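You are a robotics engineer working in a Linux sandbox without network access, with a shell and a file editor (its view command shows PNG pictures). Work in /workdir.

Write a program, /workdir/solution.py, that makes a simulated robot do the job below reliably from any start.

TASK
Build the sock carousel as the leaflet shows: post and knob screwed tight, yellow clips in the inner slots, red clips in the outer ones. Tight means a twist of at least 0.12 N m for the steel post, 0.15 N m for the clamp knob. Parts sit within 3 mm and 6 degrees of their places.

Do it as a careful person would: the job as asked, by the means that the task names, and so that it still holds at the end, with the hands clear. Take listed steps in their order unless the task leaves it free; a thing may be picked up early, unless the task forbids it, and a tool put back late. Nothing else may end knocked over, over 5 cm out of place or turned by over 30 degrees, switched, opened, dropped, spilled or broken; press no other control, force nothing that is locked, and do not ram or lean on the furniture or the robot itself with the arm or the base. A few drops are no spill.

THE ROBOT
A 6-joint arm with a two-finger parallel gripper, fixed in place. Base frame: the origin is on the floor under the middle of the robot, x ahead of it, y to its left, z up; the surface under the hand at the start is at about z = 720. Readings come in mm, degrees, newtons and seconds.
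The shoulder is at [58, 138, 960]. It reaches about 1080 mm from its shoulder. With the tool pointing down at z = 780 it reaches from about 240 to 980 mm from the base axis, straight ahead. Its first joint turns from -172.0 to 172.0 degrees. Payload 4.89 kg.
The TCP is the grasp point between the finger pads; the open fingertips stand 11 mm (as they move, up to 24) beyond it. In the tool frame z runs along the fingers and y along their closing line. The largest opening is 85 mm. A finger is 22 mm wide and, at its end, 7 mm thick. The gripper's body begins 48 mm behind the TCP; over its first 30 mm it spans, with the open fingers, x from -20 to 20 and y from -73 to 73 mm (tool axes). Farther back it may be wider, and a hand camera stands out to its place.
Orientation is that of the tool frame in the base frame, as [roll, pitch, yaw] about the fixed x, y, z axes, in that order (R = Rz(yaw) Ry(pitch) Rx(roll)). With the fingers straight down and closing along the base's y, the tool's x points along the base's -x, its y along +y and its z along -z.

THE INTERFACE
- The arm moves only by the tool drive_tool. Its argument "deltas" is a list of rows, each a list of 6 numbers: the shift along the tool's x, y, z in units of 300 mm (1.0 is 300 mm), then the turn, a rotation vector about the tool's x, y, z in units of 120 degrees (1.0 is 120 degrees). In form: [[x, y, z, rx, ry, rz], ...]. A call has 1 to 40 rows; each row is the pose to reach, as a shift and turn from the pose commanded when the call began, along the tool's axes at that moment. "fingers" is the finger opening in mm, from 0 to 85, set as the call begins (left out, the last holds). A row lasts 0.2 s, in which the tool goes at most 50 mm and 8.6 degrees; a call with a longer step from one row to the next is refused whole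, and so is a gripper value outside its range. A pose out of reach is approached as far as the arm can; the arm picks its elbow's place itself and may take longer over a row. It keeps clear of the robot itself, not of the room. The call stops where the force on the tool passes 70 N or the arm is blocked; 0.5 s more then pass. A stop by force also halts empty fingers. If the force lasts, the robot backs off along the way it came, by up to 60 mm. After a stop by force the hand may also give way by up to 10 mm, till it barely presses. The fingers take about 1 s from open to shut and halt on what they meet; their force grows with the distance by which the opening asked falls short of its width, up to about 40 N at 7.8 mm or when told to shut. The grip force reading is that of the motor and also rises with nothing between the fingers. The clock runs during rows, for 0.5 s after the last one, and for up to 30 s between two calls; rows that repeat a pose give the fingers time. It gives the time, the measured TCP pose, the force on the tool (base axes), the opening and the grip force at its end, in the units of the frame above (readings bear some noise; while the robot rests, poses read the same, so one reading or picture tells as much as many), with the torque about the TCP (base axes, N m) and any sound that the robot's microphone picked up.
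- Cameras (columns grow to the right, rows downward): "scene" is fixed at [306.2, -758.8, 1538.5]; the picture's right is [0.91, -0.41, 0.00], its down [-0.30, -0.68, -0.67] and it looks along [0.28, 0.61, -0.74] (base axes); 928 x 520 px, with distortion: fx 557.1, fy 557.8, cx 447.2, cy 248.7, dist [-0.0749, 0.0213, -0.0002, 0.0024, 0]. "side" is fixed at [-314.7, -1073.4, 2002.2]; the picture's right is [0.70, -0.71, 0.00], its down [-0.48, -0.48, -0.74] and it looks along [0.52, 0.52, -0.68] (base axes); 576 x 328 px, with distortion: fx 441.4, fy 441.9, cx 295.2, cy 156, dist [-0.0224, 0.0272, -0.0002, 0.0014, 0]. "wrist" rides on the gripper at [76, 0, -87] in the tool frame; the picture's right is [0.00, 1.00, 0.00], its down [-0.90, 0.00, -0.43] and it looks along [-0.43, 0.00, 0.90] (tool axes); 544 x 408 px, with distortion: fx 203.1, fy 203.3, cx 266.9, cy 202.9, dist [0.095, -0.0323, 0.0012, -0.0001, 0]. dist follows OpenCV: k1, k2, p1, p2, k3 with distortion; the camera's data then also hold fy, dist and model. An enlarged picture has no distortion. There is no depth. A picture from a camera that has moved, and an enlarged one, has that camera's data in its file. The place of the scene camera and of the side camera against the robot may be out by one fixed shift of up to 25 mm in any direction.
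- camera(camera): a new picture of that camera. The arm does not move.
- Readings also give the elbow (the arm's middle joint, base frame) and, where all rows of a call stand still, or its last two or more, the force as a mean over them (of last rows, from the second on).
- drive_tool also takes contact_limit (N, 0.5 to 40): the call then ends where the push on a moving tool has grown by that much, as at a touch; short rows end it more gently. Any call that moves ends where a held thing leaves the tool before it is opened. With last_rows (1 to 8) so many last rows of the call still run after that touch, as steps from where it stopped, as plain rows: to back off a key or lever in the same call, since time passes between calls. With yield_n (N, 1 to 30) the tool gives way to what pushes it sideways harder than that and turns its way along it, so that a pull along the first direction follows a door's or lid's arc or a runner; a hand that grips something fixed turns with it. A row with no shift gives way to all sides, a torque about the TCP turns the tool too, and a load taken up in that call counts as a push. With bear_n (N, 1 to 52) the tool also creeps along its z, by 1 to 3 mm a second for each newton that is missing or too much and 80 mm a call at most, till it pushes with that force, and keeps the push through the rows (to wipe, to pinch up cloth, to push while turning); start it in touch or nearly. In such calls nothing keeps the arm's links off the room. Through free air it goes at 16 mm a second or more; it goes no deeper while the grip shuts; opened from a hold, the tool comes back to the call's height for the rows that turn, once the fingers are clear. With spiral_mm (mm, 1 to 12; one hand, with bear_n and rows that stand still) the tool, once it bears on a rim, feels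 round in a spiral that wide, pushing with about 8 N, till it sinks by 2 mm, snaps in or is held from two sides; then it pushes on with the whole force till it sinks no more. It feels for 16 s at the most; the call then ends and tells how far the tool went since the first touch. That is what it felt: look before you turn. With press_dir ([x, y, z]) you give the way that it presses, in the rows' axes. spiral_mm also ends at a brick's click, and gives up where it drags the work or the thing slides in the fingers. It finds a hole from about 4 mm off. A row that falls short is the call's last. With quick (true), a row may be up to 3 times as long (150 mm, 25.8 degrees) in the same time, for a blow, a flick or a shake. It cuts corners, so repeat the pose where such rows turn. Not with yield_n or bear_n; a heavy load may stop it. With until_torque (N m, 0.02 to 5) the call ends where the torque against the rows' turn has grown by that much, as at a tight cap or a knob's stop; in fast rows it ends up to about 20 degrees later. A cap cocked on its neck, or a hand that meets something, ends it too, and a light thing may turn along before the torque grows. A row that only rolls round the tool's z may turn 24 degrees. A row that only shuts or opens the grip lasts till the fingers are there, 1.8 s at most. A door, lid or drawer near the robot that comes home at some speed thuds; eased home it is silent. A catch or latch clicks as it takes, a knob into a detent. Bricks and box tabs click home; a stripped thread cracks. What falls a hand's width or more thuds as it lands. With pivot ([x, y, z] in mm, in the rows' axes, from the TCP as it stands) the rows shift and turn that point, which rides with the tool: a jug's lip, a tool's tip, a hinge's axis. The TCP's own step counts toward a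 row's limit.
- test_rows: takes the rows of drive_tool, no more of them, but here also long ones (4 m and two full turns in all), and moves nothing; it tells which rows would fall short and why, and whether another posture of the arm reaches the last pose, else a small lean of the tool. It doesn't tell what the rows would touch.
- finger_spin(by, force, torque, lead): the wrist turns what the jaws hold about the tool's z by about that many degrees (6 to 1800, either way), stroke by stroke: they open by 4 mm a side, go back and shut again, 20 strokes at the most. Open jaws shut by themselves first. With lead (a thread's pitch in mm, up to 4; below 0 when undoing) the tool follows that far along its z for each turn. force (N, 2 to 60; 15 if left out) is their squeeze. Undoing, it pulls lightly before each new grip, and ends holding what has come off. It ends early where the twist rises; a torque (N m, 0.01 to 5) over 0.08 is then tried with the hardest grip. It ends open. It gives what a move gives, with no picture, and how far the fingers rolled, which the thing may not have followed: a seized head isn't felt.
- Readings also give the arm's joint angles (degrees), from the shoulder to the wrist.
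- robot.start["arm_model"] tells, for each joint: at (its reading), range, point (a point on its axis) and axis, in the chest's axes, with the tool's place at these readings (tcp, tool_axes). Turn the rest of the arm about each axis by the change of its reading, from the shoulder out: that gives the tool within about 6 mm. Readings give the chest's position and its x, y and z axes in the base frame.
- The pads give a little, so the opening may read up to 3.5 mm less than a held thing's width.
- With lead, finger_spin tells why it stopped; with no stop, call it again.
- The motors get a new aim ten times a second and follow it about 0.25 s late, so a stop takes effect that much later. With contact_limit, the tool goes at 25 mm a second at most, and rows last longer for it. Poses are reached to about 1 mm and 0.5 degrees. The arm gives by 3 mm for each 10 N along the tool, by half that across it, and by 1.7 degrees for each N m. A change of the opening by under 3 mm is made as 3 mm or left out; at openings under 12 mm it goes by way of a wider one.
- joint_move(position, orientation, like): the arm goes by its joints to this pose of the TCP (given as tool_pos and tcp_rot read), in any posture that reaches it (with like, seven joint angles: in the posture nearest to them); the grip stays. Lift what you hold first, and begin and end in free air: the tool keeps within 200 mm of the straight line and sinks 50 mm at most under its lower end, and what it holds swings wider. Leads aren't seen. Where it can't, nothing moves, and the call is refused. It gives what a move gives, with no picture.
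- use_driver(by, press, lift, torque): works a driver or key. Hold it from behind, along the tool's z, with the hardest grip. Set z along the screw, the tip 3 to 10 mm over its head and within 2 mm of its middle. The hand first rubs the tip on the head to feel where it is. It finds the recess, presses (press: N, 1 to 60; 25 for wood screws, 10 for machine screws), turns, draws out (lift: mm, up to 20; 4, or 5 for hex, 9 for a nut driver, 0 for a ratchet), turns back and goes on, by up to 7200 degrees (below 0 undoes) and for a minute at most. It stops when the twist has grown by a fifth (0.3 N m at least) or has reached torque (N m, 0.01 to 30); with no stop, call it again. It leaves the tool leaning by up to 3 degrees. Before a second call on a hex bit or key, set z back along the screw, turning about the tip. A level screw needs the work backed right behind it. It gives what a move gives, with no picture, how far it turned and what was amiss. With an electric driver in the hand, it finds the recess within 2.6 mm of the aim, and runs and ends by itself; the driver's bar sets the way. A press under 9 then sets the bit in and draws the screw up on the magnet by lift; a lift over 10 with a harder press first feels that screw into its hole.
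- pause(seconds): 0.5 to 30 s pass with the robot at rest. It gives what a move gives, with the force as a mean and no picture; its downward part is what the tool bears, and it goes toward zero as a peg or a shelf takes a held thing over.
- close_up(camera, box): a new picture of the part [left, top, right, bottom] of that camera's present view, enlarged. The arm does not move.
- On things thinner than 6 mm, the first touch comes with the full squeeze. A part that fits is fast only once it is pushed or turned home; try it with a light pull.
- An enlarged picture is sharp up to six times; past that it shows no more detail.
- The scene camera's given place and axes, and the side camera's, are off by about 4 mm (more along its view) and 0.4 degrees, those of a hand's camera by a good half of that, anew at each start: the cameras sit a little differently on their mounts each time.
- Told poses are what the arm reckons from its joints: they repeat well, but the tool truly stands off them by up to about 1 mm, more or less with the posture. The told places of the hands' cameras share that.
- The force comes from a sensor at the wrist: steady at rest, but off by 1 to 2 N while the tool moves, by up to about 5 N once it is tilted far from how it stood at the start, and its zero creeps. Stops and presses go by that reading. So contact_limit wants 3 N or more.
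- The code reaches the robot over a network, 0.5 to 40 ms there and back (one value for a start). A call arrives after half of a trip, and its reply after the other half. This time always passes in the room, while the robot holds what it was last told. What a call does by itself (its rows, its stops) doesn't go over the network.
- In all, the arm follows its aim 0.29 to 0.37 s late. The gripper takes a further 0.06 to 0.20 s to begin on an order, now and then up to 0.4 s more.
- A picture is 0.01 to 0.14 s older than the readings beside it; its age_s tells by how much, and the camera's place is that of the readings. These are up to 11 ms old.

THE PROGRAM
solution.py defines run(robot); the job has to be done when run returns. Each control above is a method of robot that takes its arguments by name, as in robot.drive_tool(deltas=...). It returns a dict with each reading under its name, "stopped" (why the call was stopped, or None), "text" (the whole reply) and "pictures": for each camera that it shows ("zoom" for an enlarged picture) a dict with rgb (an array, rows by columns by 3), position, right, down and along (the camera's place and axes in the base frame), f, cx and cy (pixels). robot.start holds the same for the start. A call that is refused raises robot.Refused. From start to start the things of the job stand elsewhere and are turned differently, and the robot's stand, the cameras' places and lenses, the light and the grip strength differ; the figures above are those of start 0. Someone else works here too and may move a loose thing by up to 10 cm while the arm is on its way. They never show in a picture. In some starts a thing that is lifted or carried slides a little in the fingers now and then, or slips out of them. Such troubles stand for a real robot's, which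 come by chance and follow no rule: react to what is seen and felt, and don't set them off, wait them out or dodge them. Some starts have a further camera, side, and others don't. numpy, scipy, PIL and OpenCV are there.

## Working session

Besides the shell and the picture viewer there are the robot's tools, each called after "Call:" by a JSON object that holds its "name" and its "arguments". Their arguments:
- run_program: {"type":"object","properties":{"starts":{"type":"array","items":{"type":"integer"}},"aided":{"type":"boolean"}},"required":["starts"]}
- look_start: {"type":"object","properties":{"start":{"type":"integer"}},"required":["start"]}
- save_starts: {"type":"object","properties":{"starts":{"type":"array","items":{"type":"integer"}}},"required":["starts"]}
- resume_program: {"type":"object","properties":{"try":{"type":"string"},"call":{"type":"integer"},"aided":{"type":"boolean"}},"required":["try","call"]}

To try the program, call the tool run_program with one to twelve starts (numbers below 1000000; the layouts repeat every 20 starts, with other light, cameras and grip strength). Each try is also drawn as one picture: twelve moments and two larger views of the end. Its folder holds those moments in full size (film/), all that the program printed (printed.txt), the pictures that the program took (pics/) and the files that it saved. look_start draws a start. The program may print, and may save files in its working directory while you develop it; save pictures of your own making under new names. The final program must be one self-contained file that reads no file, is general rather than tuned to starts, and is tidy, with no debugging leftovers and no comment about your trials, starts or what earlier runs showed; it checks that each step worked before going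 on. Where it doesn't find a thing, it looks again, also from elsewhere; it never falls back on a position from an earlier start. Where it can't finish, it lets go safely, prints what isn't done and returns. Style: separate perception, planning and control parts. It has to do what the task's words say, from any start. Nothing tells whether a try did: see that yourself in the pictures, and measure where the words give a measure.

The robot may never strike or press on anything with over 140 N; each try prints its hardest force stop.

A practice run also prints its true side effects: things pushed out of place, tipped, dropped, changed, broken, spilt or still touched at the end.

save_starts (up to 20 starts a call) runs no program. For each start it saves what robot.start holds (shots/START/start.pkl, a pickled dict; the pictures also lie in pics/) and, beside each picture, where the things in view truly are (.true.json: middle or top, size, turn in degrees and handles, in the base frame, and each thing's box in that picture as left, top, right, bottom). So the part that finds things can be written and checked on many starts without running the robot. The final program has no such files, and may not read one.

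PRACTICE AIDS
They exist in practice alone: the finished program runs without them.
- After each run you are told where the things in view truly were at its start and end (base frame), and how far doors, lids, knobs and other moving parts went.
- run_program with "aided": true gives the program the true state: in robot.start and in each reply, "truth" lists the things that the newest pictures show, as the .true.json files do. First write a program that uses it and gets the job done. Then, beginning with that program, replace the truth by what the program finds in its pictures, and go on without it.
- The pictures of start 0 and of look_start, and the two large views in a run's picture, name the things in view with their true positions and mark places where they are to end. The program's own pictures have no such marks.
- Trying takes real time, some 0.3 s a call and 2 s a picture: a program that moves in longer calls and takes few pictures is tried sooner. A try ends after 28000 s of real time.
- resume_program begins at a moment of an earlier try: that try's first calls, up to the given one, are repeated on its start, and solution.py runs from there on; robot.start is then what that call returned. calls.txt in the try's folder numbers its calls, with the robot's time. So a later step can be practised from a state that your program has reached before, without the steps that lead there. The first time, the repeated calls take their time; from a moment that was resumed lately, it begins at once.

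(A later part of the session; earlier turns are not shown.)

```bash
cd /workdir && cat src/d_planning.py
```

```text
# ======================================================================================
# Planning
# ======================================================================================
HOVER = 70.0        # how far the hand stands back from a grip while it looks
LIFT = 55.0         # how far a thing is raised once it is gripped
ROOM = 20.0         # clearance kept on the way
SAG = 10.0          # further clearance for a load, which may slide down


class Reach:
    """The arm's kinematics, with the elbow up and the wrist as it starts."""
    ROLL_LIMIT = 166.0

    def __init__(self, start):
        model = start["arm_model"]
        chest = Pose(start["chest position"], np.transpose(start["chest axes"]))
        points, axes = chest(model["point"]), np.array(model["axis"]) @ chest.R.T
        self.base = points[0]
        self.sides = (points - self.base) @ axes[1]
        flat = points - np.outer(self.sides, axes[1])
        self.upper, self.fore = np.linalg.norm(flat[3] - flat[1]), np.linalg.norm(flat[4] - flat[3])
        self.wrist = abs((points[6] - points[5]) @ axes[5])
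        self.hand = (chest(model["tcp"]) - points[5]) @ axes[6]

    def posture(self, p, R):
        """The wrist's two corners, the arm's plane, its span and the last joint's angle, for many poses at once."""
        wrist = p - self.hand * R[..., 2]
        out = wrist - self.base
        swing = np.arctan2(out[..., 1], out[..., 0]) - np.arcsin(
            np.minimum(self.sides[5] / np.hypot(out[..., 0], out[..., 1]), 1))
        across = np.stack([-np.sin(swing), np.cos(swing), 0 * swing], -1)
        back = np.cross(across, R[..., 2])
        bend = np.linalg.norm(back, axis=-1)
        corner = wrist + self.wrist * back / np.maximum(bend, 1e-6)[..., None]
        span = np.linalg.norm(corner - self.sides[5] * across - self.base, axis=-1)
        roll = np.degrees(np.arctan2(-(back * R[..., 1]).sum(-1), (back * R[..., 0]).sum(-1)))
        return Posture(wrist, corner, across, bend, span, roll)

    def strain(self, p, R):
        """0 for an easy pose, more towards the arm's limits, and inf beyond them."""
        posture, longest = self.posture(p, R), self.upper + self.fore - 10
        able = (posture.span < longest) & (posture.span > 230) & (posture.bend > 0.45)
        effort = 3 * ramp(posture.span, longest - 50, longest) + 2 * ramp(posture.bend, 0.8, 0.45)
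        effort = effort + 2 * ramp(abs(posture.roll), 130, self.ROLL_LIMIT) + (posture.roll / 150) ** 2
        return np.where(able & (abs(posture.roll) < self.ROLL_LIMIT), effort, np.inf)

    def reaches(self, tool, spare=0.0):
        posture = self.posture(tool.p, tool.R)
        return 220 < posture.span < self.upper + self.fore - 4 - spare and posture.bend > 0.4

    def roll(self, tool):
        return float(self.posture(tool.p, tool.R).roll)

    def rolled(self, tool, roll):
        """The same place and direction of the tool, with the last joint at this angle."""
        return tool @ upright((0, 0, 0), roll - self.roll(tool))

    def links(self, tool):
        """The arm's links, each as two ends and a radius."""
        wrist, corner, across, _, span, _ = self.posture(tool.p, tool.R)
        end = corner - (self.sides[5] - self.sides[4]) * across
        line = unit(end - self.sides[4] * across - self.base)
        along = min((self.upper ** 2 - self.fore ** 2 + span ** 2) / (2 * span), self.upper)
        elbow = self.base + along * line + np.sqrt(self.upper ** 2 - along ** 2) * np.cross(line, across)
        return [(tool(-175 * Z), wrist - 15 * tool.R[:, 2], 45), (wrist, corner, 48), (corner, end - 12 * across, 50),
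                (end, elbow + self.sides[3] * across, 48),
                (elbow + self.sides[1] * across, self.base + self.sides[1] * across, 62)]

    def sweep(self, start, goal):
        """Closely spaced poses from one to another, round the base, with the last joint turning evenly."""
        rolls = self.roll(start), self.roll(goal)
        a, b = start.p - self.base, goal.p - self.base
        count = int(max(np.linalg.norm(b - a) / 14, abs(rolls[1] - rolls[0]) / 2.5,
                        angle_between(start.R[:, 2], goal.R[:, 2]) / 2.5)) + 1
        poses = []
        for share in np.linspace(0, 1, count + 1)[1:]:
            def between(first, last):
                return first + share * (last - first)

            radius, turn = between(np.hypot(*a[:2]), np.hypot(*b[:2])), between(bearing(a), bearing(b))
            along = between(rotation((turn - bearing(a)) * Z) @ start.R[:, 2],
                            rotation((turn - bearing(b)) * Z) @ goal.R[:, 2])
            tool = Pose(self.base + radius * heading(turn) + between(a[2], b[2]) * Z,
                        axes_from(along, heading(turn + 90)))
            poses.append(self.rolled(tool, between(*rolls)))
        return poses


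Posture = collections.namedtuple("Posture", "wrist corner across bend span roll")
Grip = collections.namedtuple("Grip", "tool width dislike fits", defaults=[True])
Grip.__doc__ = """The tool's pose in a part's frame, the part's width there, what speaks against this grip, and
whether it leaves free what goes into the joint."""
Route = collections.namedtuple("Route", "cost grip opening goal final")


def pinches(shape, width, face, spots, leans, depths, turns=(0,), frame=Pose(), sides=(1,), dislike=0.0):
    """Grips that close along the frame's y on a face (a rectangle in its x and z).

    The fingers come from above, leaning about y, and reach a depth beyond each spot (x, z).
    """
    tip, face = finger_tip(width), rectangle(*face).astype(np.float32)
    pad = np.insert(rectangle(-11, 11, tip - 36, tip), 1, 0, axis=1)
    boxes = np.vstack([finger_boxes(width + 1.5), BODY_BOXES + [[-3.0], [3.0]]])
    found = []
    for (x, z), lean, depth, side in itertools.product(spots, leans, depths, sides):
        along = rotation(lean * Y) @ -Z
        tool = Pose(np.array([x, 0, z]) + along * (depth - tip), axes_from(along, side * Y))
        area = cv2.intersectConvexConvex(pad.dot(tool.R.T)[:, ::2].astype(np.float32) + tool.p[::2].astype(np.float32),
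                                         face)[0]
        if area > 25 and box_distance((frame @ tool).inv()(shape.cloud), boxes) > 0:
            found.append((frame @ tool, area))
    most = max((area for _, area in found), default=0)
    return [Grip(upright((0, 0, 0), turn) @ tool, width, dislike + min(0.8 * (most / area - 1), 5))
            for tool, area in found for turn in turns]


def cover_grips(turns):
    """Grips across the cover; for a long reach, slanted ones that take it with a corner of the pads."""
    face, grips = (-3, 3, 1, 9), []
    for x in (0, -6, 6):
        grips += pinches(COVER, 56, face, [(x, 5)], np.arange(-40, 41, 8), (3.2, 1.5, -0.5), turns, dislike=abs(x) / 8)
    for lean in range(26, 51, 8):
        cos, sin, _ = heading(lean)
        spot = 1 - 11 * cos, 1.6 + 11 * sin
        grips += pinches(COVER, 56, face, [spot], [lean], [0], turns, sides=(1, -1), dislike=3)
    return grips


def arm_grips():
    leans, grips = np.arange(-180, 180, 15) + 0.0, []
    for along, side in itertools.product((33, 48, 70, 94, 128), (1, -1)):
        dislike = (along - 33) / 18 + 4 * (side < 0)
        grips += pinches(ARM, 24, (22, 141, -10, 0), [(along, -5)], np.append(leans, (5, -5, 10, -10)), (8, 3, -2, -6),
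                         sides=(side,), dislike=dislike)
        grips += pinches(ARM, 10, (22, 141, -12, 12), [(along, 0)], leans, (9, 2), sides=(side,),
                         frame=Pose(-5 * Z, rotation(90 * X)), dislike=dislike + 4)
    return grips


def clip_grips(shape):
    """Grips on the head, from above or slanted to clear both the table and the arm; on the body, just to move it."""
    grips = []
    for width, half, turn, dislike in ((18, 12.9, 0, 0), (26, 8.9, 90, 3)):
        face, frame = (2 - half, half - 2, 1, 11), upright((0, 0, 0), turn)
        grips += pinches(shape, width, face, [(0, 6)], np.arange(-40, 41, 10), (4, 0), (0, 180), frame, dislike=dislike)
        for lean, spare in itertools.product(range(40, 91, 5), (2, 3.5)):
            cos, sin, _ = heading(lean)
            grips += pinches(shape, width, face, [(half - spare - 11 * cos, 1.3 + 11 * sin)], [-lean], [0], (0, 180),
                             frame, (1, -1), dislike + 4 - spare / 2)
    grips = [grip._replace(dislike=grip.dislike + 2 * (angle_between(grip.tool(HAND_CAMERA.p), Z) < 20))
             for grip in grips]                     # seen end-on, the head hides the body
    for width, half, turn in ((10, 8, 0), (16, 5, 90)):
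        grips += [grip._replace(fits=False) for grip in pinches(
            shape, width, (-half, half, -54, -2), [(0, -17), (0, -38)], np.arange(-180, 180, 22.5), (half - 2, 0),
            (0, 180), upright((0, 0, 0), turn), dislike=3)]
    return grips


@functools.lru_cache(None)
def grips_of(shape):
    """All the ways to hold a shape, and what speaks against each."""
    around, every_way, slanted = np.arange(0, 360, 15), np.arange(-180, 180, 15) + 0.0, np.arange(-40, 41, 8) + 0.0
    grips = {
        FOOT: lambda: pinches(FOOT, 8, (-3, 3, 24, 36), [(0, 30)], slanted, (4.5, 1), around),
        POST: lambda: pinches(POST, 8, (-3, 3, 122, 183), [(0, 150)], every_way, (12,), around)
        + pinches(POST, 8, (-3, 3, 122, 183), [(0, 180)], (0, -10, 10), (24, 14, 5.5), around, dislike=1)
        + pinches(POST, 22, (-3, 3, 0, 120), [(0, 100)], every_way, (8, 3), around),
        HUB: lambda: pinches(HUB, 58, (-3, 3, 1, 31), [(0, 18)], every_way, (9, 4), around),
        COVER: lambda: cover_grips(around),
        KNOB: lambda: pinches(KNOB, 33, (-5, 5, 4, 17), [(0, 11)], every_way, (8, 5, 2), range(0, 360, 36))
        + pinches(KNOB, 34.5, (-5, 5, 4, 17), [(0, 11)], every_way, (5, 2), range(18, 360, 36), dislike=2),
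        ARM: arm_grips,
    }.get(shape, lambda: clip_grips(shape))()
    return grips, np.array([grip.dislike for grip in grips])


class Obstacles:
    """The table and the things on it, as far as they are in the way."""
    HAND_CORES = np.array([(0, 0, -110, 36), (0, 45, -72, 18), (0, -45, -72, 18), (50, 0, -102, 19),
                           (84, 0, -102, 19), (0, 0, -175, 45), (0, 0, -225, 45)], float)

    def __init__(self, things, level, reach):
        self.level, self.reach = level, reach
        points = np.vstack([thing.cloud for thing in things] + [[0, 0, -1000.0]])
        self.points = points[np.argsort(points[:, 2])]
        self.tree, self.heights = cKDTree(self.points), self.points[:, 2].copy()

    def over(self, height):
        return self.points[np.searchsorted(self.heights, height):]

    def clearance(self, tool, gap, load=None):
        """The room round the hand, the arm and a load (points in the tool's frame)."""
        boxes = np.vstack([finger_boxes(gap), BODY_BOXES + [[-4.0], [4.0]]])
        lowest = tool.p[2] + (boxes * tool.R[2]).min(1).sum(1).min()
        room = min(lowest - self.level, 1.5 * ROOM)
        if room < -2:
            return room
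        near = self.over(lowest - room)
        near = tool.inv()(near[abs(near[:, 1] - tool.p[1]) < 200])
        near = near[((near > boxes[:, 0].min(0) - room - 2) & (near < boxes[:, 1].max(0) + room + 2)).all(1)]
        room = min(room, box_distance(near, boxes))
        for a, b, radius in self.reach.links(tool):
            near = self.over(min(a[2], b[2]) - radius - 8 - room)[::4]
            room = min(room, segment_distance(near, a, b).min(initial=a[2] - self.level) - radius - 8)
        if load is not None:
            points = tool(load)
            room = min(room, self.tree.query(points, distance_upper_bound=2 * ROOM)[0].min() - SAG,
                       points[:, 2].min() - self.level - SAG)
        return room

    def crowd(self, tool):
        """A quick test of whether something lies well inside the hand, there or on its way up."""
        centres = tool(self.HAND_CORES[:, :3]) + np.outer((0, 60, 120), Z)[:, None]
        return (self.tree.query(centres, distance_upper_bound=45)[0] < self.HAND_CORES[:, 3]).any()

    def overhang(self, points):
        """Whether anything is in the way of points that rise."""
        high = self.over(points[:, 2].max() + 25)
        return len(high) > 0 and cKDTree(high[:, :2]).query(points[::3, :2])[0].min() < 9

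    def above(self, tool, height):
        """The pose raised to a height, and drawn in as far as the arm needs."""
        raised = tool.shifted(max(height - tool.p[2], 0) * Z)
        inward = -heading(bearing(tool.p - self.reach.base))
        for _ in range(30 if raised.p[2] > tool.p[2] else 0):
            if self.reach.reaches(raised, 15):
                break
            raised = raised.shifted(10 * inward)
        return raised

    def ascents(self, tool):
        """Ways to get high up from a tight place: a step up, one to the side, and the rest, leaning out if need be."""
        across = heading(bearing(tool.p - self.reach.base) - 90)
        sideways = [0 * X] + [far * heading(turn) for far in (45, 100, 170) for turn in range(0, 360, 45)]
        for aside, up, lean in itertools.product(sideways, (0, 35, 75), (0, 15, 30)):
            raised = tool.shifted(up * Z)
            beside = raised.shifted(aside)
            yield [tool, raised, beside, self.above(beside.turned(lean * across), self.level + 380)]

    def way(self, start, goal, gap, load=None):
        """The legs of the lowest clear way from one pose to another, or of a high one; None if there is none."""
        ends = [(end.p, self.clearance(end, gap, load) - 1.5) for end in (start, goal)]

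        def legs(corners):
            return [self.reach.sweep(a, b) for a, b in zip(corners, corners[1:]) if max(a.apart(b)) > 0.01]

        def is_clear(tool, wanted):
            needed = min([wanted] + [room + 0.2 * max(np.linalg.norm(tool.p - p) - 70, 0) for p, room in ends])
            return self.reach.reaches(tool) and self.clearance(tool, gap, load) >= needed

        def first_clear(ways, wanted):
            return next((corners for corners in ways
                         if all(is_clear(tool, wanted) for leg in legs(corners) for tool in leg[::-2])), None)

        heights = np.arange(min(start.p[2], goal.p[2], self.level + 479), self.level + 480, 35)
        for wanted in (ROOM, 10, 4):
            plain = ([start, self.above(start, height), self.above(goal, height), goal] for height in heights)
            if corners := first_clear(plain, wanted):
                return legs(corners)
        for wanted in (10, 4):
            up, down = (first_clear(self.ascents(end), wanted) for end in (start, goal))
            if up and down and first_clear([[up[-1], down[-1]]], wanted):
                return legs(up + down[::-1])
        return None


def awkwardness(reach, p, R, rise):
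    """The cost of many tool poses, from which the tool must also rise and draw back."""
    lean = np.degrees(np.arccos(np.clip(-R[:, 2, 2], -1, 1)))
< truncated lines 272-302 >
...   return np.inf, None

    def best(self, number):
        """The cost, opening and pose that are best for one grip."""
        if number not in self.known:
            best = np.inf, None, None
            for column in np.argsort(self.bound[number])[:8]:
                if self.bound[number, column] + 0.5 >= best[0]:
                    break
                cost, opening = self.check(number, self.poses[column])
                if self.bound[number, column] + cost < best[0]:
                    best = self.bound[number, column] + cost, opening, self.poses[column]
            self.known[number] = best
        return self.known[number]

    def is_open(self, ceiling=np.inf):
        """Whether there is any grip that costs less than a ceiling."""
        dislike = grips_of(self.shape)[1]
        bound = self.bound.min(1) + dislike
        return any(self.best(number)[0] + dislike[number] < ceiling
                   for number in np.argsort(bound)[:1500] if bound[number] < ceiling)


def transfer(source, target, dislike, ceiling=np.inf, final=True):
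    """The cheapest grip that works in two stances."""
    bound = dislike + source.bound.min(1) + target.bound.min(1)
    best, passed = Route(ceiling, None, None, None, final), 0
    for number in np.argsort(bound)[:1500]:
        if bound[number] + 0.5 >= best.cost or passed > 25:
            break
        cost, opening, _ = source.best(number)
        if cost + dislike[number] + target.bound[number].min() < best.cost:
            more, _, goal = target.best(number)
            passed += more < np.inf
            if dislike[number] + cost + more < best.cost:
                best = Route(dislike[number] + cost + more, source.grips[number], opening, goal, final)
    return best


class World:
    """Everything that is known about the table, and the plans that follow from it."""
    REGRIP_COST = 9.0

    def __init__(self, reach):
        self.reach, self.level, self.table, self.things = reach, TABLE_HEIGHT, None, []
        self.shunned, self.doubted = [], []

    def all(self, shape, fitted=None):
        return [thing for thing in self.things if thing.shape is shape and fitted in (None, thing.fitted)]

    def carousel(self):
        return [thing for thing in self.things if thing.fitted]

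    def loose(self):
        return [thing for thing in self.things if thing.shape in PARTS and not thing.fitted]

    @contextlib.contextmanager
    def including(self, thing):
        """Counts a thing among the obstacles for a while."""
        self.things.append(thing)
        try:
            yield
        finally:
            self.things.remove(thing)

    def move_carousel(self, motion):
        for thing in self.carousel():
            thing.pose = motion @ thing.pose

    def settle(self, thing, pose):
        """Takes a new measure of a fitted part, and moves along what must have gone with it."""
        shift = (pose(thing.shape.centre) - thing.middle) * (1, 1, 0)
        if thing.shape is not ARM and np.linalg.norm(shift) > 1.5:
            self.move_carousel(Pose(shift))
        motion = pose @ thing.pose.inv()
        carried = {HUB: (ARM,), ARM: CLIP_SLOTS}.get(thing.shape, ())
        for other in [other for other in self.carousel() if other.shape in carried
                      and (thing.shape is HUB or np.linalg.norm((other.middle - thing.middle)[:2]) < 60)]:
            other.pose = motion @ other.pose
        thing.pose = pose

    def obstacles(self, *without):
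        return Obstacles([thing for thing in self.things if thing not in without], self.level, self.reach)

    def dislike(self, shape):
        """The grips' own costs, and more for those near one that has failed."""
        grips, dislike = grips_of(shape)
        for failed in (grip for other, grip in self.shunned if other is shape):
            dislike = dislike + [4.0 * (np.trace(grip.tool.R.T @ failed.tool.R) > 2.9) for grip in grips]
        return dislike

    def route(self, thing, goals, rise, anyhow=False):
        """How to take a thing to one of its goals or to a place where it can be gripped anew.

        With anyhow, it may be drawn out from under something, or go by way of a further place.
        """
        shape, obstacles, dislike = thing.shape, self.obstacles(thing), self.dislike(thing.shape)
        if obstacles.overhang(thing.cloud) and not anyhow:
            return None
        source, target = Stance(shape, [thing.pose], obstacles), Stance(shape, goals, obstacles, rise)
        for_fitting = dislike + [0 if grip.fits else np.inf for grip in source.grips]
        best = transfer(source, target, for_fitting)
        total = best.cost
        if total > self.REGRIP_COST + 6 and source.is_open():
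            for pose in (pose for rest in LAYOVERS[shape] for pose in self.layovers(thing, rest)):
                ceiling = total - self.REGRIP_COST
                layover = Stance(shape, [pose], obstacles)
                onward = transfer(layover, target, for_fitting, ceiling)
                first = onward.grip and transfer(source, layover, 0.4 * dislike, ceiling - onward.cost, False)
                if first and first.grip:
                    best, total = first, first.cost + onward.cost + self.REGRIP_COST
        return best if best.grip else self.detour(thing, source, goals, rise) if anyhow else None

    def detour(self, thing, source, goals, rise):
        """A route to a free place, in any attitude, from which the thing can best go on; None if there is none."""
        shape, now, best, total = thing.shape, thing.pose, None, np.inf
        for rank, rest in enumerate(LAYOVERS[shape] + shape.rests if source.is_open() else ()):
            for pose in self.layovers(thing, rest):
                layover = Stance(shape, [pose], source.obstacles)
                first = transfer(source, layover, 0.4 * self.dislike(shape), total - self.REGRIP_COST, False)
                if first.grip:
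                    thing.pose = pose
                    onward, thing.pose = self.route(thing, goals, rise), now
                    cost = first.cost + (onward.cost if onward else 60 + 20 * rank)
                    best, total = (first, cost) if cost < total else (best, total)
            if total < 60:
                break
        return best

    def ground(self, without, margin):
        """Spots on the table at least a margin from its edges, and how far each is from the things on it."""
        spots = np.mgrid[300:900:15, -600:600:15].reshape(2, -1).T.astype(float)
        spots = spots[[cv2.pointPolygonTest(self.table, tuple(spot), True) > margin for spot in spots]]
        flat = np.vstack([thing.cloud[::2, :2] for thing in self.things if thing not in without])
        return np.insert(spots, 2, self.level, axis=1), cKDTree(flat).query(spots)[0]

    def layovers(self, thing, rest, is_held=False):
        """Poses in free places of the table in which a thing can be left for a moment."""
        step = 30 if is_held or rest.tilt > 1 else 360      # an upright part has its grips all round
        spots, room = self.ground([thing], thing.shape.radius + 25)
        room = np.minimum(room, np.linalg.norm(spots - self.all(FOOT)[0].pose.p, axis=1) - CAROUSEL_RADIUS)
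        radius = np.hypot(*spots[:, :2].T)
        worth = np.minimum(room, 150) - 0.4 * np.maximum(abs(radius - 640) - 90, 0)
        worth -= 0.03 * np.linalg.norm(spots - thing.middle, axis=1)
        span, poses = np.linalg.norm(rest(thing.shape.corners)[:, :2], axis=1).max(), []
        for _ in range(2):
            best = worth.argmax()
            worth[np.linalg.norm(spots - spots[best], axis=1) < 150] = -np.inf
            poses += [upright(spots[best], yaw) @ rest for yaw in range(0, 360, step) if span + 8 < room[best]]
        return poses

    def is_overshadowed(self, thing):
        """Whether a loose thing would be hard to get at once the arms are on."""
        others = [other for other in self.things if other is not thing]
        obstacles = Obstacles(others + [Thing(CROWN, self.all(FOOT)[0].pose)], self.level, self.reach)
        return obstacles.overhang(thing.cloud) or not Stance(thing.shape, [thing.pose], obstacles).is_open(7)

    def fitting(self, poses, in_hand, width, rise):
        """Of some poses for the thing in hand, the one that suits its grip best; None if none does."""
        obstacles, best = self.obstacles(), (np.inf, None)
        for pose in poses:
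            tool = pose @ in_hand.inv()
            cost = float(awkwardness(self.reach, tool.p[None], tool.R[None], rise)[0])
            if cost < best[0] and min(obstacles.clearance(tool @ Pose(-back * Z), width + 8)
                                      for back in (0, 25, HOVER)) > -1:
                best = cost, pose
        return best[1]

    def spare_pose(self, thing, in_hand, width):
        """Where the thing in hand can be set down as it is held; None if nowhere."""
        rests = LAYOVERS[thing.shape] + thing.shape.rests
        poses = (self.fitting(self.layovers(thing, rest, is_held=True), in_hand, width, 0) for rest in rests)
        return next((pose for pose in poses if pose is not None), None)

    def waiting_pose(self, tool, aside, marks, shape, in_hand, gap):
        """A pose near a given one from which the camera sees some marks past the fingers and their load, or None."""
        obstacles, load = self.obstacles(), in_hand(shape.cloud[::3])
        away = upright((0, 0, 0), bearing(marks.mean(0) - tool(HAND_CAMERA.p)))
        best = 0.05, None
        for farther, sideways, up in ((0, 0, 0), (25, 0, 5), (0, 35, 5), (0, -35, 5), (25, 45, 25), (25, -45, 25),
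                                      (-90, 0, 15), (-50, 75, 25), (-50, -75, 25), (0, 110, 40), (0, -110, 40)):
            pose = tool.shifted(away((aside + farther, sideways, up)))
            local = pose.inv()(marks)
            seen = HAND_CAMERA.inv()(local)
            hidden = behind_hand(local, gap) | Thing(shape, in_hand).hides(HAND_CAMERA.p, local)
            share = ((abs(seen[:, :2]) < seen[:, 2:] * (1.0, 0.8)).all(1) & ~hidden).mean()
            if share > best[0] + 0.1 and self.reach.reaches(pose, 4) and obstacles.clearance(pose, gap, load) > 4 - SAG:
                best = share, pose
            if best[0] > 0.7 - 0.006 * np.hypot(farther, sideways):
                break
        return best[1]

    def hindrance(self, spots, wanted):
        """How much the carousel would hinder the job at each spot; only the wanted things can't wait for a move."""
        radius = np.hypot(*spots[:, :2].T)
        cost, later = (np.maximum(radius - 770, 0) / 35) ** 2 + (np.maximum(520 - radius, 0) / 35) ** 2, 0
        for thing in self.loose():
            nearness = ramp(np.linalg.norm((spots - thing.middle)[:, :2], axis=1), 260, 160) ** 2
            cost = cost + nearness * (12 if thing in wanted else 1.0 * (thing.shape is ARM))
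            later = later + nearness * 4 * (thing.shape not in (POST, HUB, ARM))
        for thing in self.all(LEAFLET):
            high = thing.cloud[thing.cloud[:, 2] > self.level + 115, :2]
            cost = cost + 20 * ramp(cKDTree(high).query(spots[:, :2])[0], 260, 160) ** 2
        return cost + np.minimum(later, 4)

    def better_site(self, wanted):
        """A place that is worth carrying the carousel to, and how high to lift it on the way; None if none is."""
        here = self.all(FOOT)[0].pose.p
        spots, room = self.ground(self.carousel(), 90)
        far = np.linalg.norm(spots - here, axis=1)
        cost = self.hindrance(spots, wanted) + 2.5 + far / 120 + 1.5 * ramp(room, 110, 82)
        cost[(room < 82) | (far < 35)] = np.inf
        low = self.obstacles(*self.carousel()).points[::3]
        best = self.hindrance(here[None], wanted)[0], None
        for number in np.argsort(cost)[:300]:
            under = low[segment_distance(low * (1, 1, 0), here * (1, 1, 0), spots[number] * (1, 1, 0)) < 78]
            over = max(under[:, 2].max(initial=0) - self.level, 0)
            if over < 45 and cost[number] + 8 * bool(over) < best[0]:
                best = cost[number] + 8 * bool(over), (spots[number], over)
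        return best[1]

    def crest(self):
        """The uppermost of the screwed parts."""
        return (self.all(KNOB, fitted=True) or self.all(POST, fitted=True) or self.all(FOOT))[0]

    def handle(self):
        """The part by which the carousel is carried; the jaws hold the wide cover better than the knob on it."""
        return self.all(COVER, fitted=True)[0] if self.crest().shape is KNOB else self.crest()

    def carrying_route(self, site):
        handle = self.handle()
        goal = handle.pose.shifted((site - self.all(FOOT)[0].pose.p) * (1, 1, 0))
        route = transfer(Stance(handle.shape, [handle.pose], self.obstacles(handle)),
                         Stance(handle.shape, [goal], self.obstacles(*self.carousel())), self.dislike(handle.shape))
        return route if route.grip else None

    def ground_under(self, thing):
        """The height of the table or, for a thing that lies up on them, of the arms."""
        return self.level + COVER_SEAT * (thing.middle[2] > self.level + HUB_SEAT)

    def blockers(self, thing, eye):
        """The things that may stand between an eye and a thing."""
        return [other for other in self.things if other is not thing and other.shape is not LEAFLET and
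                segment_distance(other.middle[None], eye, thing.middle)[0] < other.shape.radius + thing.shape.radius]

    def side_step(self, tool, gap):
        """A pose beside the given one with a free way to it, or None."""
        obstacles = self.obstacles()
        for side in (95, -95, 55, -55):
            way = [tool @ Pose(share * np.array([0, side, -25])) for share in (0.35, 0.7, 1)]
            if all(self.reach.reaches(pose, 4) and obstacles.clearance(pose, gap) > 8 for pose in way):
                return way[-1]
        return None

    def viewpoint(self, point, distance, now, gap, yaws=None, leans=(0, -20, 20, -40), load=None):
        """A pose near the present one from which the hand camera sees a point, or None."""
        obstacles, ray = self.obstacles(), unit((-0.3, 0, 1))
        facing = bearing(-now.R[:, 0])
        yaws = facing + np.array([0, 30, -30, 60, -60, 100, -100, 140, -140, 180]) if yaws is None else yaws
        for farther, lean, yaw in itertools.product((0, 60, 140), leans, yaws):
            R = pointing_down(yaw) @ rotation(lean * Y)
            tool = Pose(point - R @ (HAND_CAMERA.p + (distance + farther) * ray), R)
            if self.reach.strain(tool.p, R) < np.inf and obstacles.clearance(tool, gap, load) > 15:
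                return tool
        return None


LAYOVERS = {shape: [shape.resting(rotation(rest)) for rest in rests] for shape, rests in {
    POST: [UPRIGHT], HUB: [UPRIGHT, ON_SIDE, OVER], ARM: [(0, 10.4, 0), (0, -90, 0)], COVER: [UPRIGHT],
    KNOB: [UPRIGHT, ON_SIDE, OVER], YELLOW_CLIP: CLIP_RESTS, RED_CLIP: CLIP_RESTS}.items()}
```

```bash
cd /workdir && sed -n 266,306p src/d_planning.py && cat src/g_job.py
```

```text
        return None


def awkwardness(reach, p, R, rise):
    """The cost of many tool poses, from which the tool must also rise and draw back."""
    lean = np.degrees(np.arccos(np.clip(-R[:, 2, 2], -1, 1)))
    glance = np.degrees(np.arccos(np.clip(-R[:, 2] @ HAND_CAMERA.R[:, 2], -1, 1)))
    cost = (lean / 22) ** 2 + (R[:, 2, 1] / 0.25) ** 2 + (np.maximum(glance - 50, 0) / 15) ** 2
    strain = np.max([reach.strain(p + shift, R) for shift in (0, max(rise + 40, LIFT) * Z, -HOVER * R[..., 2])], axis=0)
    return np.where(lean < 95, cost + strain, np.inf)


class Stance:
    """What it costs to hold a shape by each of its grips while it stands at one of some poses.

    rise is how far it must be lifted to come free.
    """

    def __init__(self, shape, poses, obstacles, rise=0):
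        self.shape, self.grips, self.poses, self.obstacles = shape, grips_of(shape)[0], poses, obstacles
        own_p, own_R = np.array([grip.tool.p for grip in self.grips]), np.array([grip.tool.R for grip in self.grips])
        self.bound = np.column_stack([awkwardness(obstacles.reach, pose(own_p), pose.R @ own_R, rise)
                                      for pose in poses])
        self.known = {}

    def check(self, number, pose):
        """The cost of the tightness round one grip, and the opening that suits it."""
        tool, width, room = pose @ self.grips[number].tool, self.grips[number].width, self.obstacles.clearance
        hover = tool @ Pose(-HOVER * Z)
        if self.obstacles.crowd(tool) or self.obstacles.crowd(hover) or (shut := room(tool, width)) < 1:
            return np.inf, None
        overhead = min(room(end.shifted(rise * Z), width + 8) for end in (tool, hover) for rise in (45, 90, 135))
        for opening, cost in ((width + 14, 0), (width + 8, 1)) if overhead > 6 else ():
            opened = min(room(tool @ Pose(-back * Z), opening) for back in (0, 20, 45, HOVER))
            if opened >= 1:
                return cost + 2 * ramp(min(shut + 3, opened), 9, 1) + 2 * ramp(overhead, ROOM, 6), opening
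        return np.inf, None

    def best(self, number):
        """The cost, opening and pose that are best for one grip."""
        if number not in self.known:


# ======================================================================================
# The job
# ======================================================================================
Joint = collections.namedtuple("Joint", "bearer rise thread play aside push")
Joint.__doc__ = """How a part goes in: on what, how deep, how much of that is thread, how far short it may come to
rest, how far to one side it waits while its place is looked at, and the force that ends the push."""
JOINTS = {POST: Joint(FOOT, 12, 5, 8, 35, 5), HUB: Joint(POST, 64, 0, 3, 38, 8), ARM: Joint(HUB, 26, 0, 3.5, 20, 3.5),
          COVER: Joint(POST, 22, 0, 3.5, 36, 6), KNOB: Joint(COVER, 12, 7.5, 9, 25, 5),
          YELLOW_CLIP: Joint(ARM, 64, 0, 8, 14, 5), RED_CLIP: Joint(ARM, 64, 0, 8, 14, 5)}
TIGHT, AMPLE = {POST: 0.12, KNOB: 0.15}, 0.29       # N m: the twist that is asked for, and the one aimed at
TAPS = sorted(itertools.product(1.6 * np.arange(-2, 4), (0, 1.6, -1.6)),     # spots at which an arm's peg is tried
              key=lambda spot: np.hypot(spot[0] - 0.6, 1.5 * spot[1]))
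STROKE = 162.0                                      # the last joint turns from minus to plus this angle


class Job:
    """The steps of the leaflet, each checked before the next."""
    MOST_IN_A_ROW, MOST_TROUBLES = 7, 30

    def __init__(self, robot):
        self.hand, self.world = Hand(robot, Lens()), World(Reach(robot.start))
        self.mover = Mover(self.hand, self.world)
        self.scout = Scout(self.mover)
        self.tight, self.inspected = set(), False

    def steps_left(self):
        """What is still to be done, as names and calls."""
        steps = [] if self.world.all(FOOT) else [("find the parts", self.scout.first_survey)]
        for shape, count in PARTS.items():
            missing = count - len(self.world.all(shape, fitted=True))
            steps += missing * [(f"fit the {shape.name}", functools.partial(self.fit_part, shape))]
            if shape in (POST, KNOB) and shape not in self.tight:
                steps.append((f"screw the {shape.name} tight", functools.partial(self.screw, shape)))
        return steps + ([] if self.inspected else [("check the carousel", self.inspect)])

    def work(self):
        """Takes the steps in turn; after a trouble it looks the table over and tries again."""
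        in_a_row = troubles = 0
        while self.steps_left() and in_a_row < self.MOST_IN_A_ROW and troubles < self.MOST_TROUBLES:
            try:
                if in_a_row and self.world.all(FOOT):
                    self.recover(in_a_row)
                self.steps_left()[0][1]()
                in_a_row = 0
            except Trouble as trouble:
                in_a_row, troubles = in_a_row + 1, troubles + 1
                print(f"Trying again, since {trouble}.")

    def recover(self, in_a_row):
        """Finds everything anew; a part that is missing, or seen near its place, may be fitted after all."""
        if in_a_row > 2:
            self.mover.rise()
        if self.mover.holds() and in_a_row > 1:
            self.put_down()
        self.scout.survey()
        shape = next((shape for shape in PARTS if len(self.world.all(shape, fitted=True)) < PARTS[shape]), None)
        if shape and not self.mover.held:
            in_doubt = in_a_row > 2 or len(self.world.all(shape)) < PARTS[shape]
            for goal in {tuple(goal.p.round()): goal for goal in self.goals(shape)}.values():
                near = [thing for thing in self.world.all(shape, fitted=False) if thing.pose.apart(goal)[0] < 30]
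                if (in_doubt or near) and self.accept(shape, goal):
                    self.world.things = [thing for thing in self.world.things if thing not in near]

    def inspect(self):
        amiss = self.scout.inspect()
        for thing in amiss:
            self.world.things.remove(thing)
        if amiss:
            raise Trouble(f"a {amiss[0].shape.name} is no longer in its place")
        self.inspected = True

    def finish(self):
        """Leaves the hand empty and clear of everything, and tells how the job stands."""
        with contextlib.suppress(Trouble):
            if self.mover.holds():
                self.put_down()
        with contextlib.suppress(Trouble):
            self.mover.withdraw()
        left = collections.Counter(name for name, _ in self.steps_left())
        print("Not done: " + ", ".join(f"{name} ({count})" for name, count in left.items()) if left
              else "The carousel is built.")

    # ---------------------------------------------------------------- fitting one part
    def goals(self, shape):
        """The poses in which a part can go onto the carousel as it stands."""
        world = self.world
        if shape is ARM:
            goals = [world.all(HUB, fitted=True)[0].pose @ pocket for pocket in POCKETS]
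        elif shape in CLIP_SLOTS:
            goals = [arm.pose @ upright(CLIP_SLOTS[shape] * X, turn)
                     for arm in world.all(ARM, fitted=True) for turn in (0, 180)]
        else:
            bearer = (world.all(POST, fitted=True) or world.all(FOOT))[0]
            axis = bearer.pose(bearer.shape.corners[:, 2].max() * Z) * (1, 1, 0)
            height = world.level + {POST: POST_SEAT, HUB: HUB_SEAT, COVER: COVER_SEAT, KNOB: KNOB_SEAT}[shape]
            ahead = world.reach.roll(Pose(axis + height * Z, pointing_down(0)))
            goals = [upright(axis + height * Z, ahead + yaw) for yaw in range(0, 360, shape.period or 15)]
        taken = [thing.pose.p for thing in world.all(shape, fitted=True)]
        return [goal for goal in goals if all(np.linalg.norm(goal.p - p) > 11 for p in taken)]

    def fit_part(self, shape):
        world = self.world
        if shape is POST and not self.mover.held:
            self.make_room([])
            for thing in world.all(COVER) + world.all(KNOB):
                if world.is_overshadowed(thing) and self.pick_up(thing):
                    self.put_down(world.spare_pose(thing, self.mover.in_hand, self.mover.grip.width))
        for _ in range(5):
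            route = None if self.mover.held else self.fetch(shape)
            if route and not route.final:
                self.put_down(route.goal)
            elif self.mover.grip.fits and self.seat(shape):
                return
            else:
                self.put_down()
        raise Trouble(f"the {shape.name} can't be gripped the right way")

    def fetch(self, shape):
        """Picks up a loose part by a grip that suits its next stop; looks closer or makes room if there is none."""
        foot = self.world.all(FOOT)[0]
        loose = sorted(self.world.all(shape, fitted=False),
                       key=lambda thing: np.linalg.norm(thing.marks - foot.middle, axis=1).min())
        for remedy, anyhow in ((None, False), (self.scout.sight_all, False), (self.make_room, False), (None, True)):
            if remedy:
                remedy(loose)
            for thing in loose:
                if route := self.pick_up(thing, anyhow):
                    return route
        raise Trouble(f"no {shape.name} can be picked up")

    def pick_up(self, thing, anyhow=False):
        """Gives the route for which the thing is now held, or None if there is none."""
        world, mover, views = self.world, self.mover, []
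        for _ in range(4):
            planned = thing.pose
            route = world.route(thing, self.goals(thing.shape), JOINTS[thing.shape].rise, anyhow)
            if route is None:
                break
            mover.travel(planned @ route.grip.tool @ Pose(-HOVER * Z), route.opening)
            views = self.scout.sight(thing, views)
            tool = thing.pose @ route.grip.tool
            if (max(tool.apart(planned @ route.grip.tool)) < 7
                    and world.obstacles(thing).clearance(tool, route.opening) > 0):
                mover.take(thing, route.grip, tool)
                world.things.remove(thing)
                if thing.shape is POST:
                    world.doubted.append(Thing(POST, thing.pose))
                self.hand.move(self.hand.tool.shifted(LIFT * Z), step=20)
                mover.check_hold()
                self.scout.sight_in_hand()
                return route
        return None

    def put_down(self, planned=None):
        """Sets the thing in hand down as planned or, failing that, as its grip allows."""
        hand, mover, world, thing = self.hand, self.mover, self.world, self.mover.held
        pose = planned and world.fitting([planned], mover.in_hand, mover.grip.width, 0)
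        if pose is None:
            world.shunned.append((thing.shape, mover.grip))
            pose = world.spare_pose(thing, mover.in_hand, mover.grip.width)
        if pose is None:
            raise Trouble(f"there is no place to set the {thing.shape.name} down")
        mover.travel(pose.shifted(40 * Z) @ mover.in_hand.inv())
        self.scout.sight_in_hand()
        hand.move(pose.shifted(12 * Z) @ mover.in_hand.inv())
        hand.move(pose.shifted(-2.5 * Z) @ mover.in_hand.inv(), step=2, contact_limit=3)
        mover.check_hold()
        thing.pose = mover.held_pose
        mover.let_go()
        world.things.append(thing)

    def seat(self, shape):
        """Puts the part in hand into its place, lets go and checks it; False if its grip does not allow that."""
        for attempt in range(4):
            goal = self.line_up(shape)
            if goal is None:
                return False
            if self.insert(shape, goal, feel=shape.is_round or shape in CLIP_SLOTS and attempt > 0):
                released = self.mover.held_pose
                self.mover.let_go()
                if shape is ARM and released.p[2] > goal.p[2] + JOINTS[ARM].play:
                    self.press_home(released, goal)
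                if not self.accept(shape, goal):
                    raise Trouble(f"the {shape.name} is not seen in its place")
                return True
        raise Trouble(f"the {shape.name} does not go in")

    def line_up(self, shape):
        """Holds the part beside its place and measures both in one picture; gives its goal as it is seen."""
        world, mover, joint, goal = self.world, self.mover, JOINTS[shape], None
        for _ in range(3):
            believed = mover.in_hand
            goal = world.fitting(self.goals(shape), believed, mover.grip.width, joint.rise)
            if goal is None:
                break
            bearer = min(world.all(joint.bearer, fitted=True), key=lambda thing: np.linalg.norm(thing.middle - goal.p))
            mouth = goal((joint.rise + shape.corners[:, 2].min()) * Z)
            marks = bearer.cloud[np.linalg.norm(bearer.cloud - mouth, axis=1) < 35]
            marks = bearer.marks if shape is POST else marks
            above = goal @ Pose((joint.rise + 24) * Z) @ believed.inv()
            beside = world.waiting_pose(above, joint.aside, marks, shape, believed, self.hand.gap)
            if beside is None:
                return None
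            mover.travel(beside)
            self.scout.sight_joint(bearer, marks)
            goal = min(self.goals(shape), key=lambda other: sum(other.apart(goal)))
            if max(believed.apart(mover.in_hand)) < 5:
                break
        return goal

    def insert(self, shape, goal, feel):
        """Pushes the part in, or draws it back if it does not go; tells whether the hand is done with it.

        An arm would swing in the fingers if it were rubbed about on the hub, so its peg taps for the pocket;
        a peg that wedges is left there, as drawing it back would lift the hub. A thread that holds against a
        light pull has taken, whatever its depth seems to be.
        """
        hand, mover, joint, axis = self.hand, self.mover, JOINTS[shape], goal.R[:, 2]
        plane = axes_from(axis, np.cross(axis, hand.tool.R[:, 0]))

        def tool_at(height, spot=(0, 0)):
            return goal.shifted(plane @ (*spot, height)) @ mover.in_hand.inv()

        def short():
            return (mover.held_pose.p - goal.p) @ axis

        def is_at_mouth():
            return mover.holds() and abs(short() - joint.rise) < 5

        def press(spot):
            ends = [hand.tool.shifted(2.5 * axis * is_at_mouth())]
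            ends += [tool_at(height, spot) for height in (joint.rise + 3, joint.rise - 4, -2)]
            legs = [hand.line(end, step, start) for start, end, step in zip(ends, ends[1:], (3, 1, 5))]
            hand.follow(sum(legs, ends[:1]) + ends[-1:], contact_limit=joint.push)

        hand.move(tool_at(joint.rise + 14), tool_at(joint.rise + 9), step=15)
        for number, spot in enumerate(TAPS if shape is ARM else TAPS[:1]):
            if is_at_mouth() if number else mover.holds():
                press(spot)
        if mover.holds() and joint.play < short() < joint.rise - 5:
            hand.move(hand.tool.shifted(-(short() + 3) * axis), step=3, contact_limit=10, yield_n=2)
        elif feel and is_at_mouth() and joint.play < short():
            hand.feel_in(-axis, 3, 9)
        if not mover.holds():
            return True
        is_in = -8 < short() < joint.play
        if shape is ARM and -8 < short() < joint.rise - 5:
            is_in = (self.scout.sight_in_hand(floor=goal.p[2] - 9) and short() < joint.rise - 8
                     and np.linalg.norm((mover.held_pose.p - goal.p)[:2]) < 8 and mover.held_pose.tilt < 18)
        elif joint.thread and not is_in:
            hand.move(hand.tool.shifted(4 * axis), step=2)
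            is_in = not hand.move(hand.tool.shifted(10 * axis), step=1.5, contact_limit=8)
        if not is_in:
            hand.move(hand.tool.shifted((joint.rise + 24 - short()) * axis), step=15)
        return is_in or not mover.holds()

    def press_home(self, released, goal):
        """Presses an arm that stands too high down by its root, with the shut fingertips."""
        hand, reach = self.hand, self.world.reach
        tool = reach.rolled(Pose(goal(2 * X) + finger_tip(0) * Z, pointing_down(0)), reach.roll(hand.tool))
        with self.world.including(Thing(ARM, released)):
            self.mover.travel(tool.shifted(HOVER * Z), 0)
        hand.move(tool.shifted(35 * Z))
        for force in (8, 20):
            hand.move(tool.shifted(-2 * Z), step=3, contact_limit=force)
            if is_home := hand.tool.p[2] < tool.p[2] + JOINTS[ARM].play:
                break
        self.mover.back_off()
        hand.set_fingers(50)
        if not is_home:
            raise Trouble("the arm's peg does not go home")

    def accept(self, shape, goal):
        """Takes a part as fitted if it is seen at its goal; tells whether it is."""
        thing = Thing(shape, goal.shifted(JOINTS[shape].thread * Z))
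        with self.world.including(thing):
            fit = self.scout.confirm(thing)
        if fit is not None:
            thing.fitted, thing.pose = True, upright(goal.p, fit.pose.yaw) if shape is ARM else thing.pose
            self.world.things.append(thing)
            if shape is HUB:
                self.scout.find_turn([self.hand.view(thing.marks)])
        return fit is not None

    # ---------------------------------------------------------------- screwing
    def screw(self, shape):
        """Runs the post or the knob down its thread, stroke by stroke, and tightens it."""
        hand, mover, reach = self.hand, self.mover, self.world.reach
        thing = self.world.all(shape, fitted=True)[0]
        width, height = (22, POST_LENGTH + PALM + 2) if shape is POST else (33, 3.5 + finger_tip(33))
        seat, opening = self.world.level + (POST_SEAT if shape is POST else KNOB_SEAT), width + 9
        axes = reach.rolled(Pose(thing.pose.p + height * Z, pointing_down(0)), -STROKE).R
        mover.travel(Pose(thing.pose.p + (height + 55) * Z, axes), opening)
        self.scout.sight_crest()
        hand.move(Pose(thing.pose.p + (height + 45) * Z, axes), Pose(thing.pose.p + height * Z, axes), step=5,
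                  contact_limit=4)
        for _ in range(14):
            if abs(hand.set_fingers(0) - width) > 3:
                break
            before, left = reach.roll(hand.tool), max(thing.pose.p[2] - seat, 0)
            sink = min(THREAD_LEAD * (STROKE - before) / 360, left)
            met = not hand.roll(STROKE - before, sink, 23 if left > 3.5 else 12, until_torque=0.13)
            sink *= (reach.roll(hand.tool) - before) / (STROKE - before)
            if met and left - sink > 3.5:
                hand.roll(-STROKE - reach.roll(hand.tool), -sink)
                continue
            thing.pose = thing.pose.shifted(-sink * Z)
            hand.set_fingers(opening)
            if (met or left - sink < 0.1) and self.tighten(opening) > TIGHT[shape] + 0.03:
                self.tight.add(shape)
                break
            hand.roll(-STROKE - reach.roll(hand.tool))
        hand.set_fingers(opening)
        mover.back_off()
        if shape not in self.tight:
            raise Trouble(f"the {shape.name} does not come tight")
        thing.pose.p[2] = seat
        if shape is KNOB:
            self.scout.find_carousel_again()

    def tighten(self, opening):
        """Turns on in small steps from a fresh grip; gives the greatest twist before the fingers slid or stopped."""
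        hand, most = self.hand, 0.0
        if self.world.reach.roll(hand.tool) > 90:
            hand.roll(-108)
        rest = hand.torque[2]
        hand.set_fingers(0)
        for step in range(14):
            most = max(most, hand.torque[2] - rest) if hand.roll(4, step=2, until_torque=AMPLE) else AMPLE
            if most >= AMPLE or step > 2 and most < 0.07:
                break
        hand.set_fingers(opening)
        return most

    # ---------------------------------------------------------------- moving the carousel
    def make_room(self, wanted):
        """Carries the carousel to where it is out of the wanted things' way, if there is a better place."""
        for _ in range(3):
            site, over = self.world.better_site(wanted) or (None, 0)
            route = None if site is None else self.world.carrying_route(site)
            if route is None or not self.carry(route, site, over):
                break

    def carry(self, route, site, over):
        """Lifts the carousel to a site, or lets the bare foot skim the table; tells whether it came along at all."""
        world, mover, hand, handle = self.world, self.mover, self.hand, self.world.handle()
        mover.travel(handle.pose @ route.grip.tool @ Pose(-HOVER * Z), route.opening)
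        self.scout.sight_crest()
        laden, skims = hand.force[2] - 8, handle.shape is FOOT and not over
        deeper = 3 * (handle.shape is COVER)        # its rim is low, so the tips go down to the arms
        mover.take(handle, route.grip, handle.pose.shifted(-deeper * Z) @ route.grip.tool)
        start, up, shift = hand.tool, (8 if skims else over + 14) * Z, (site - world.all(FOOT)[0].pose.p) * (1, 1, 0)
        if hand.move(start.shifted(up), step=4) and hand.force[2] < laden:
            hand.move(start.shifted(up + shift), step=5, contact_limit=15 if skims else 4)
        if hand.force[2] < laden:
            hand.move(hand.tool.shifted((start.p - hand.tool.p) * Z - 10 * Z), step=3, contact_limit=12)
        moved = (hand.tool.p - start.p) * (1, 1, 0)
        world.move_carousel(Pose(moved))
        mover.let_go()
        self.scout.find_carousel_again()
        return np.linalg.norm(moved) > 5


def run(robot):
    job = Job(robot)
    try:
        job.work()
    finally:
        job.finish()
```

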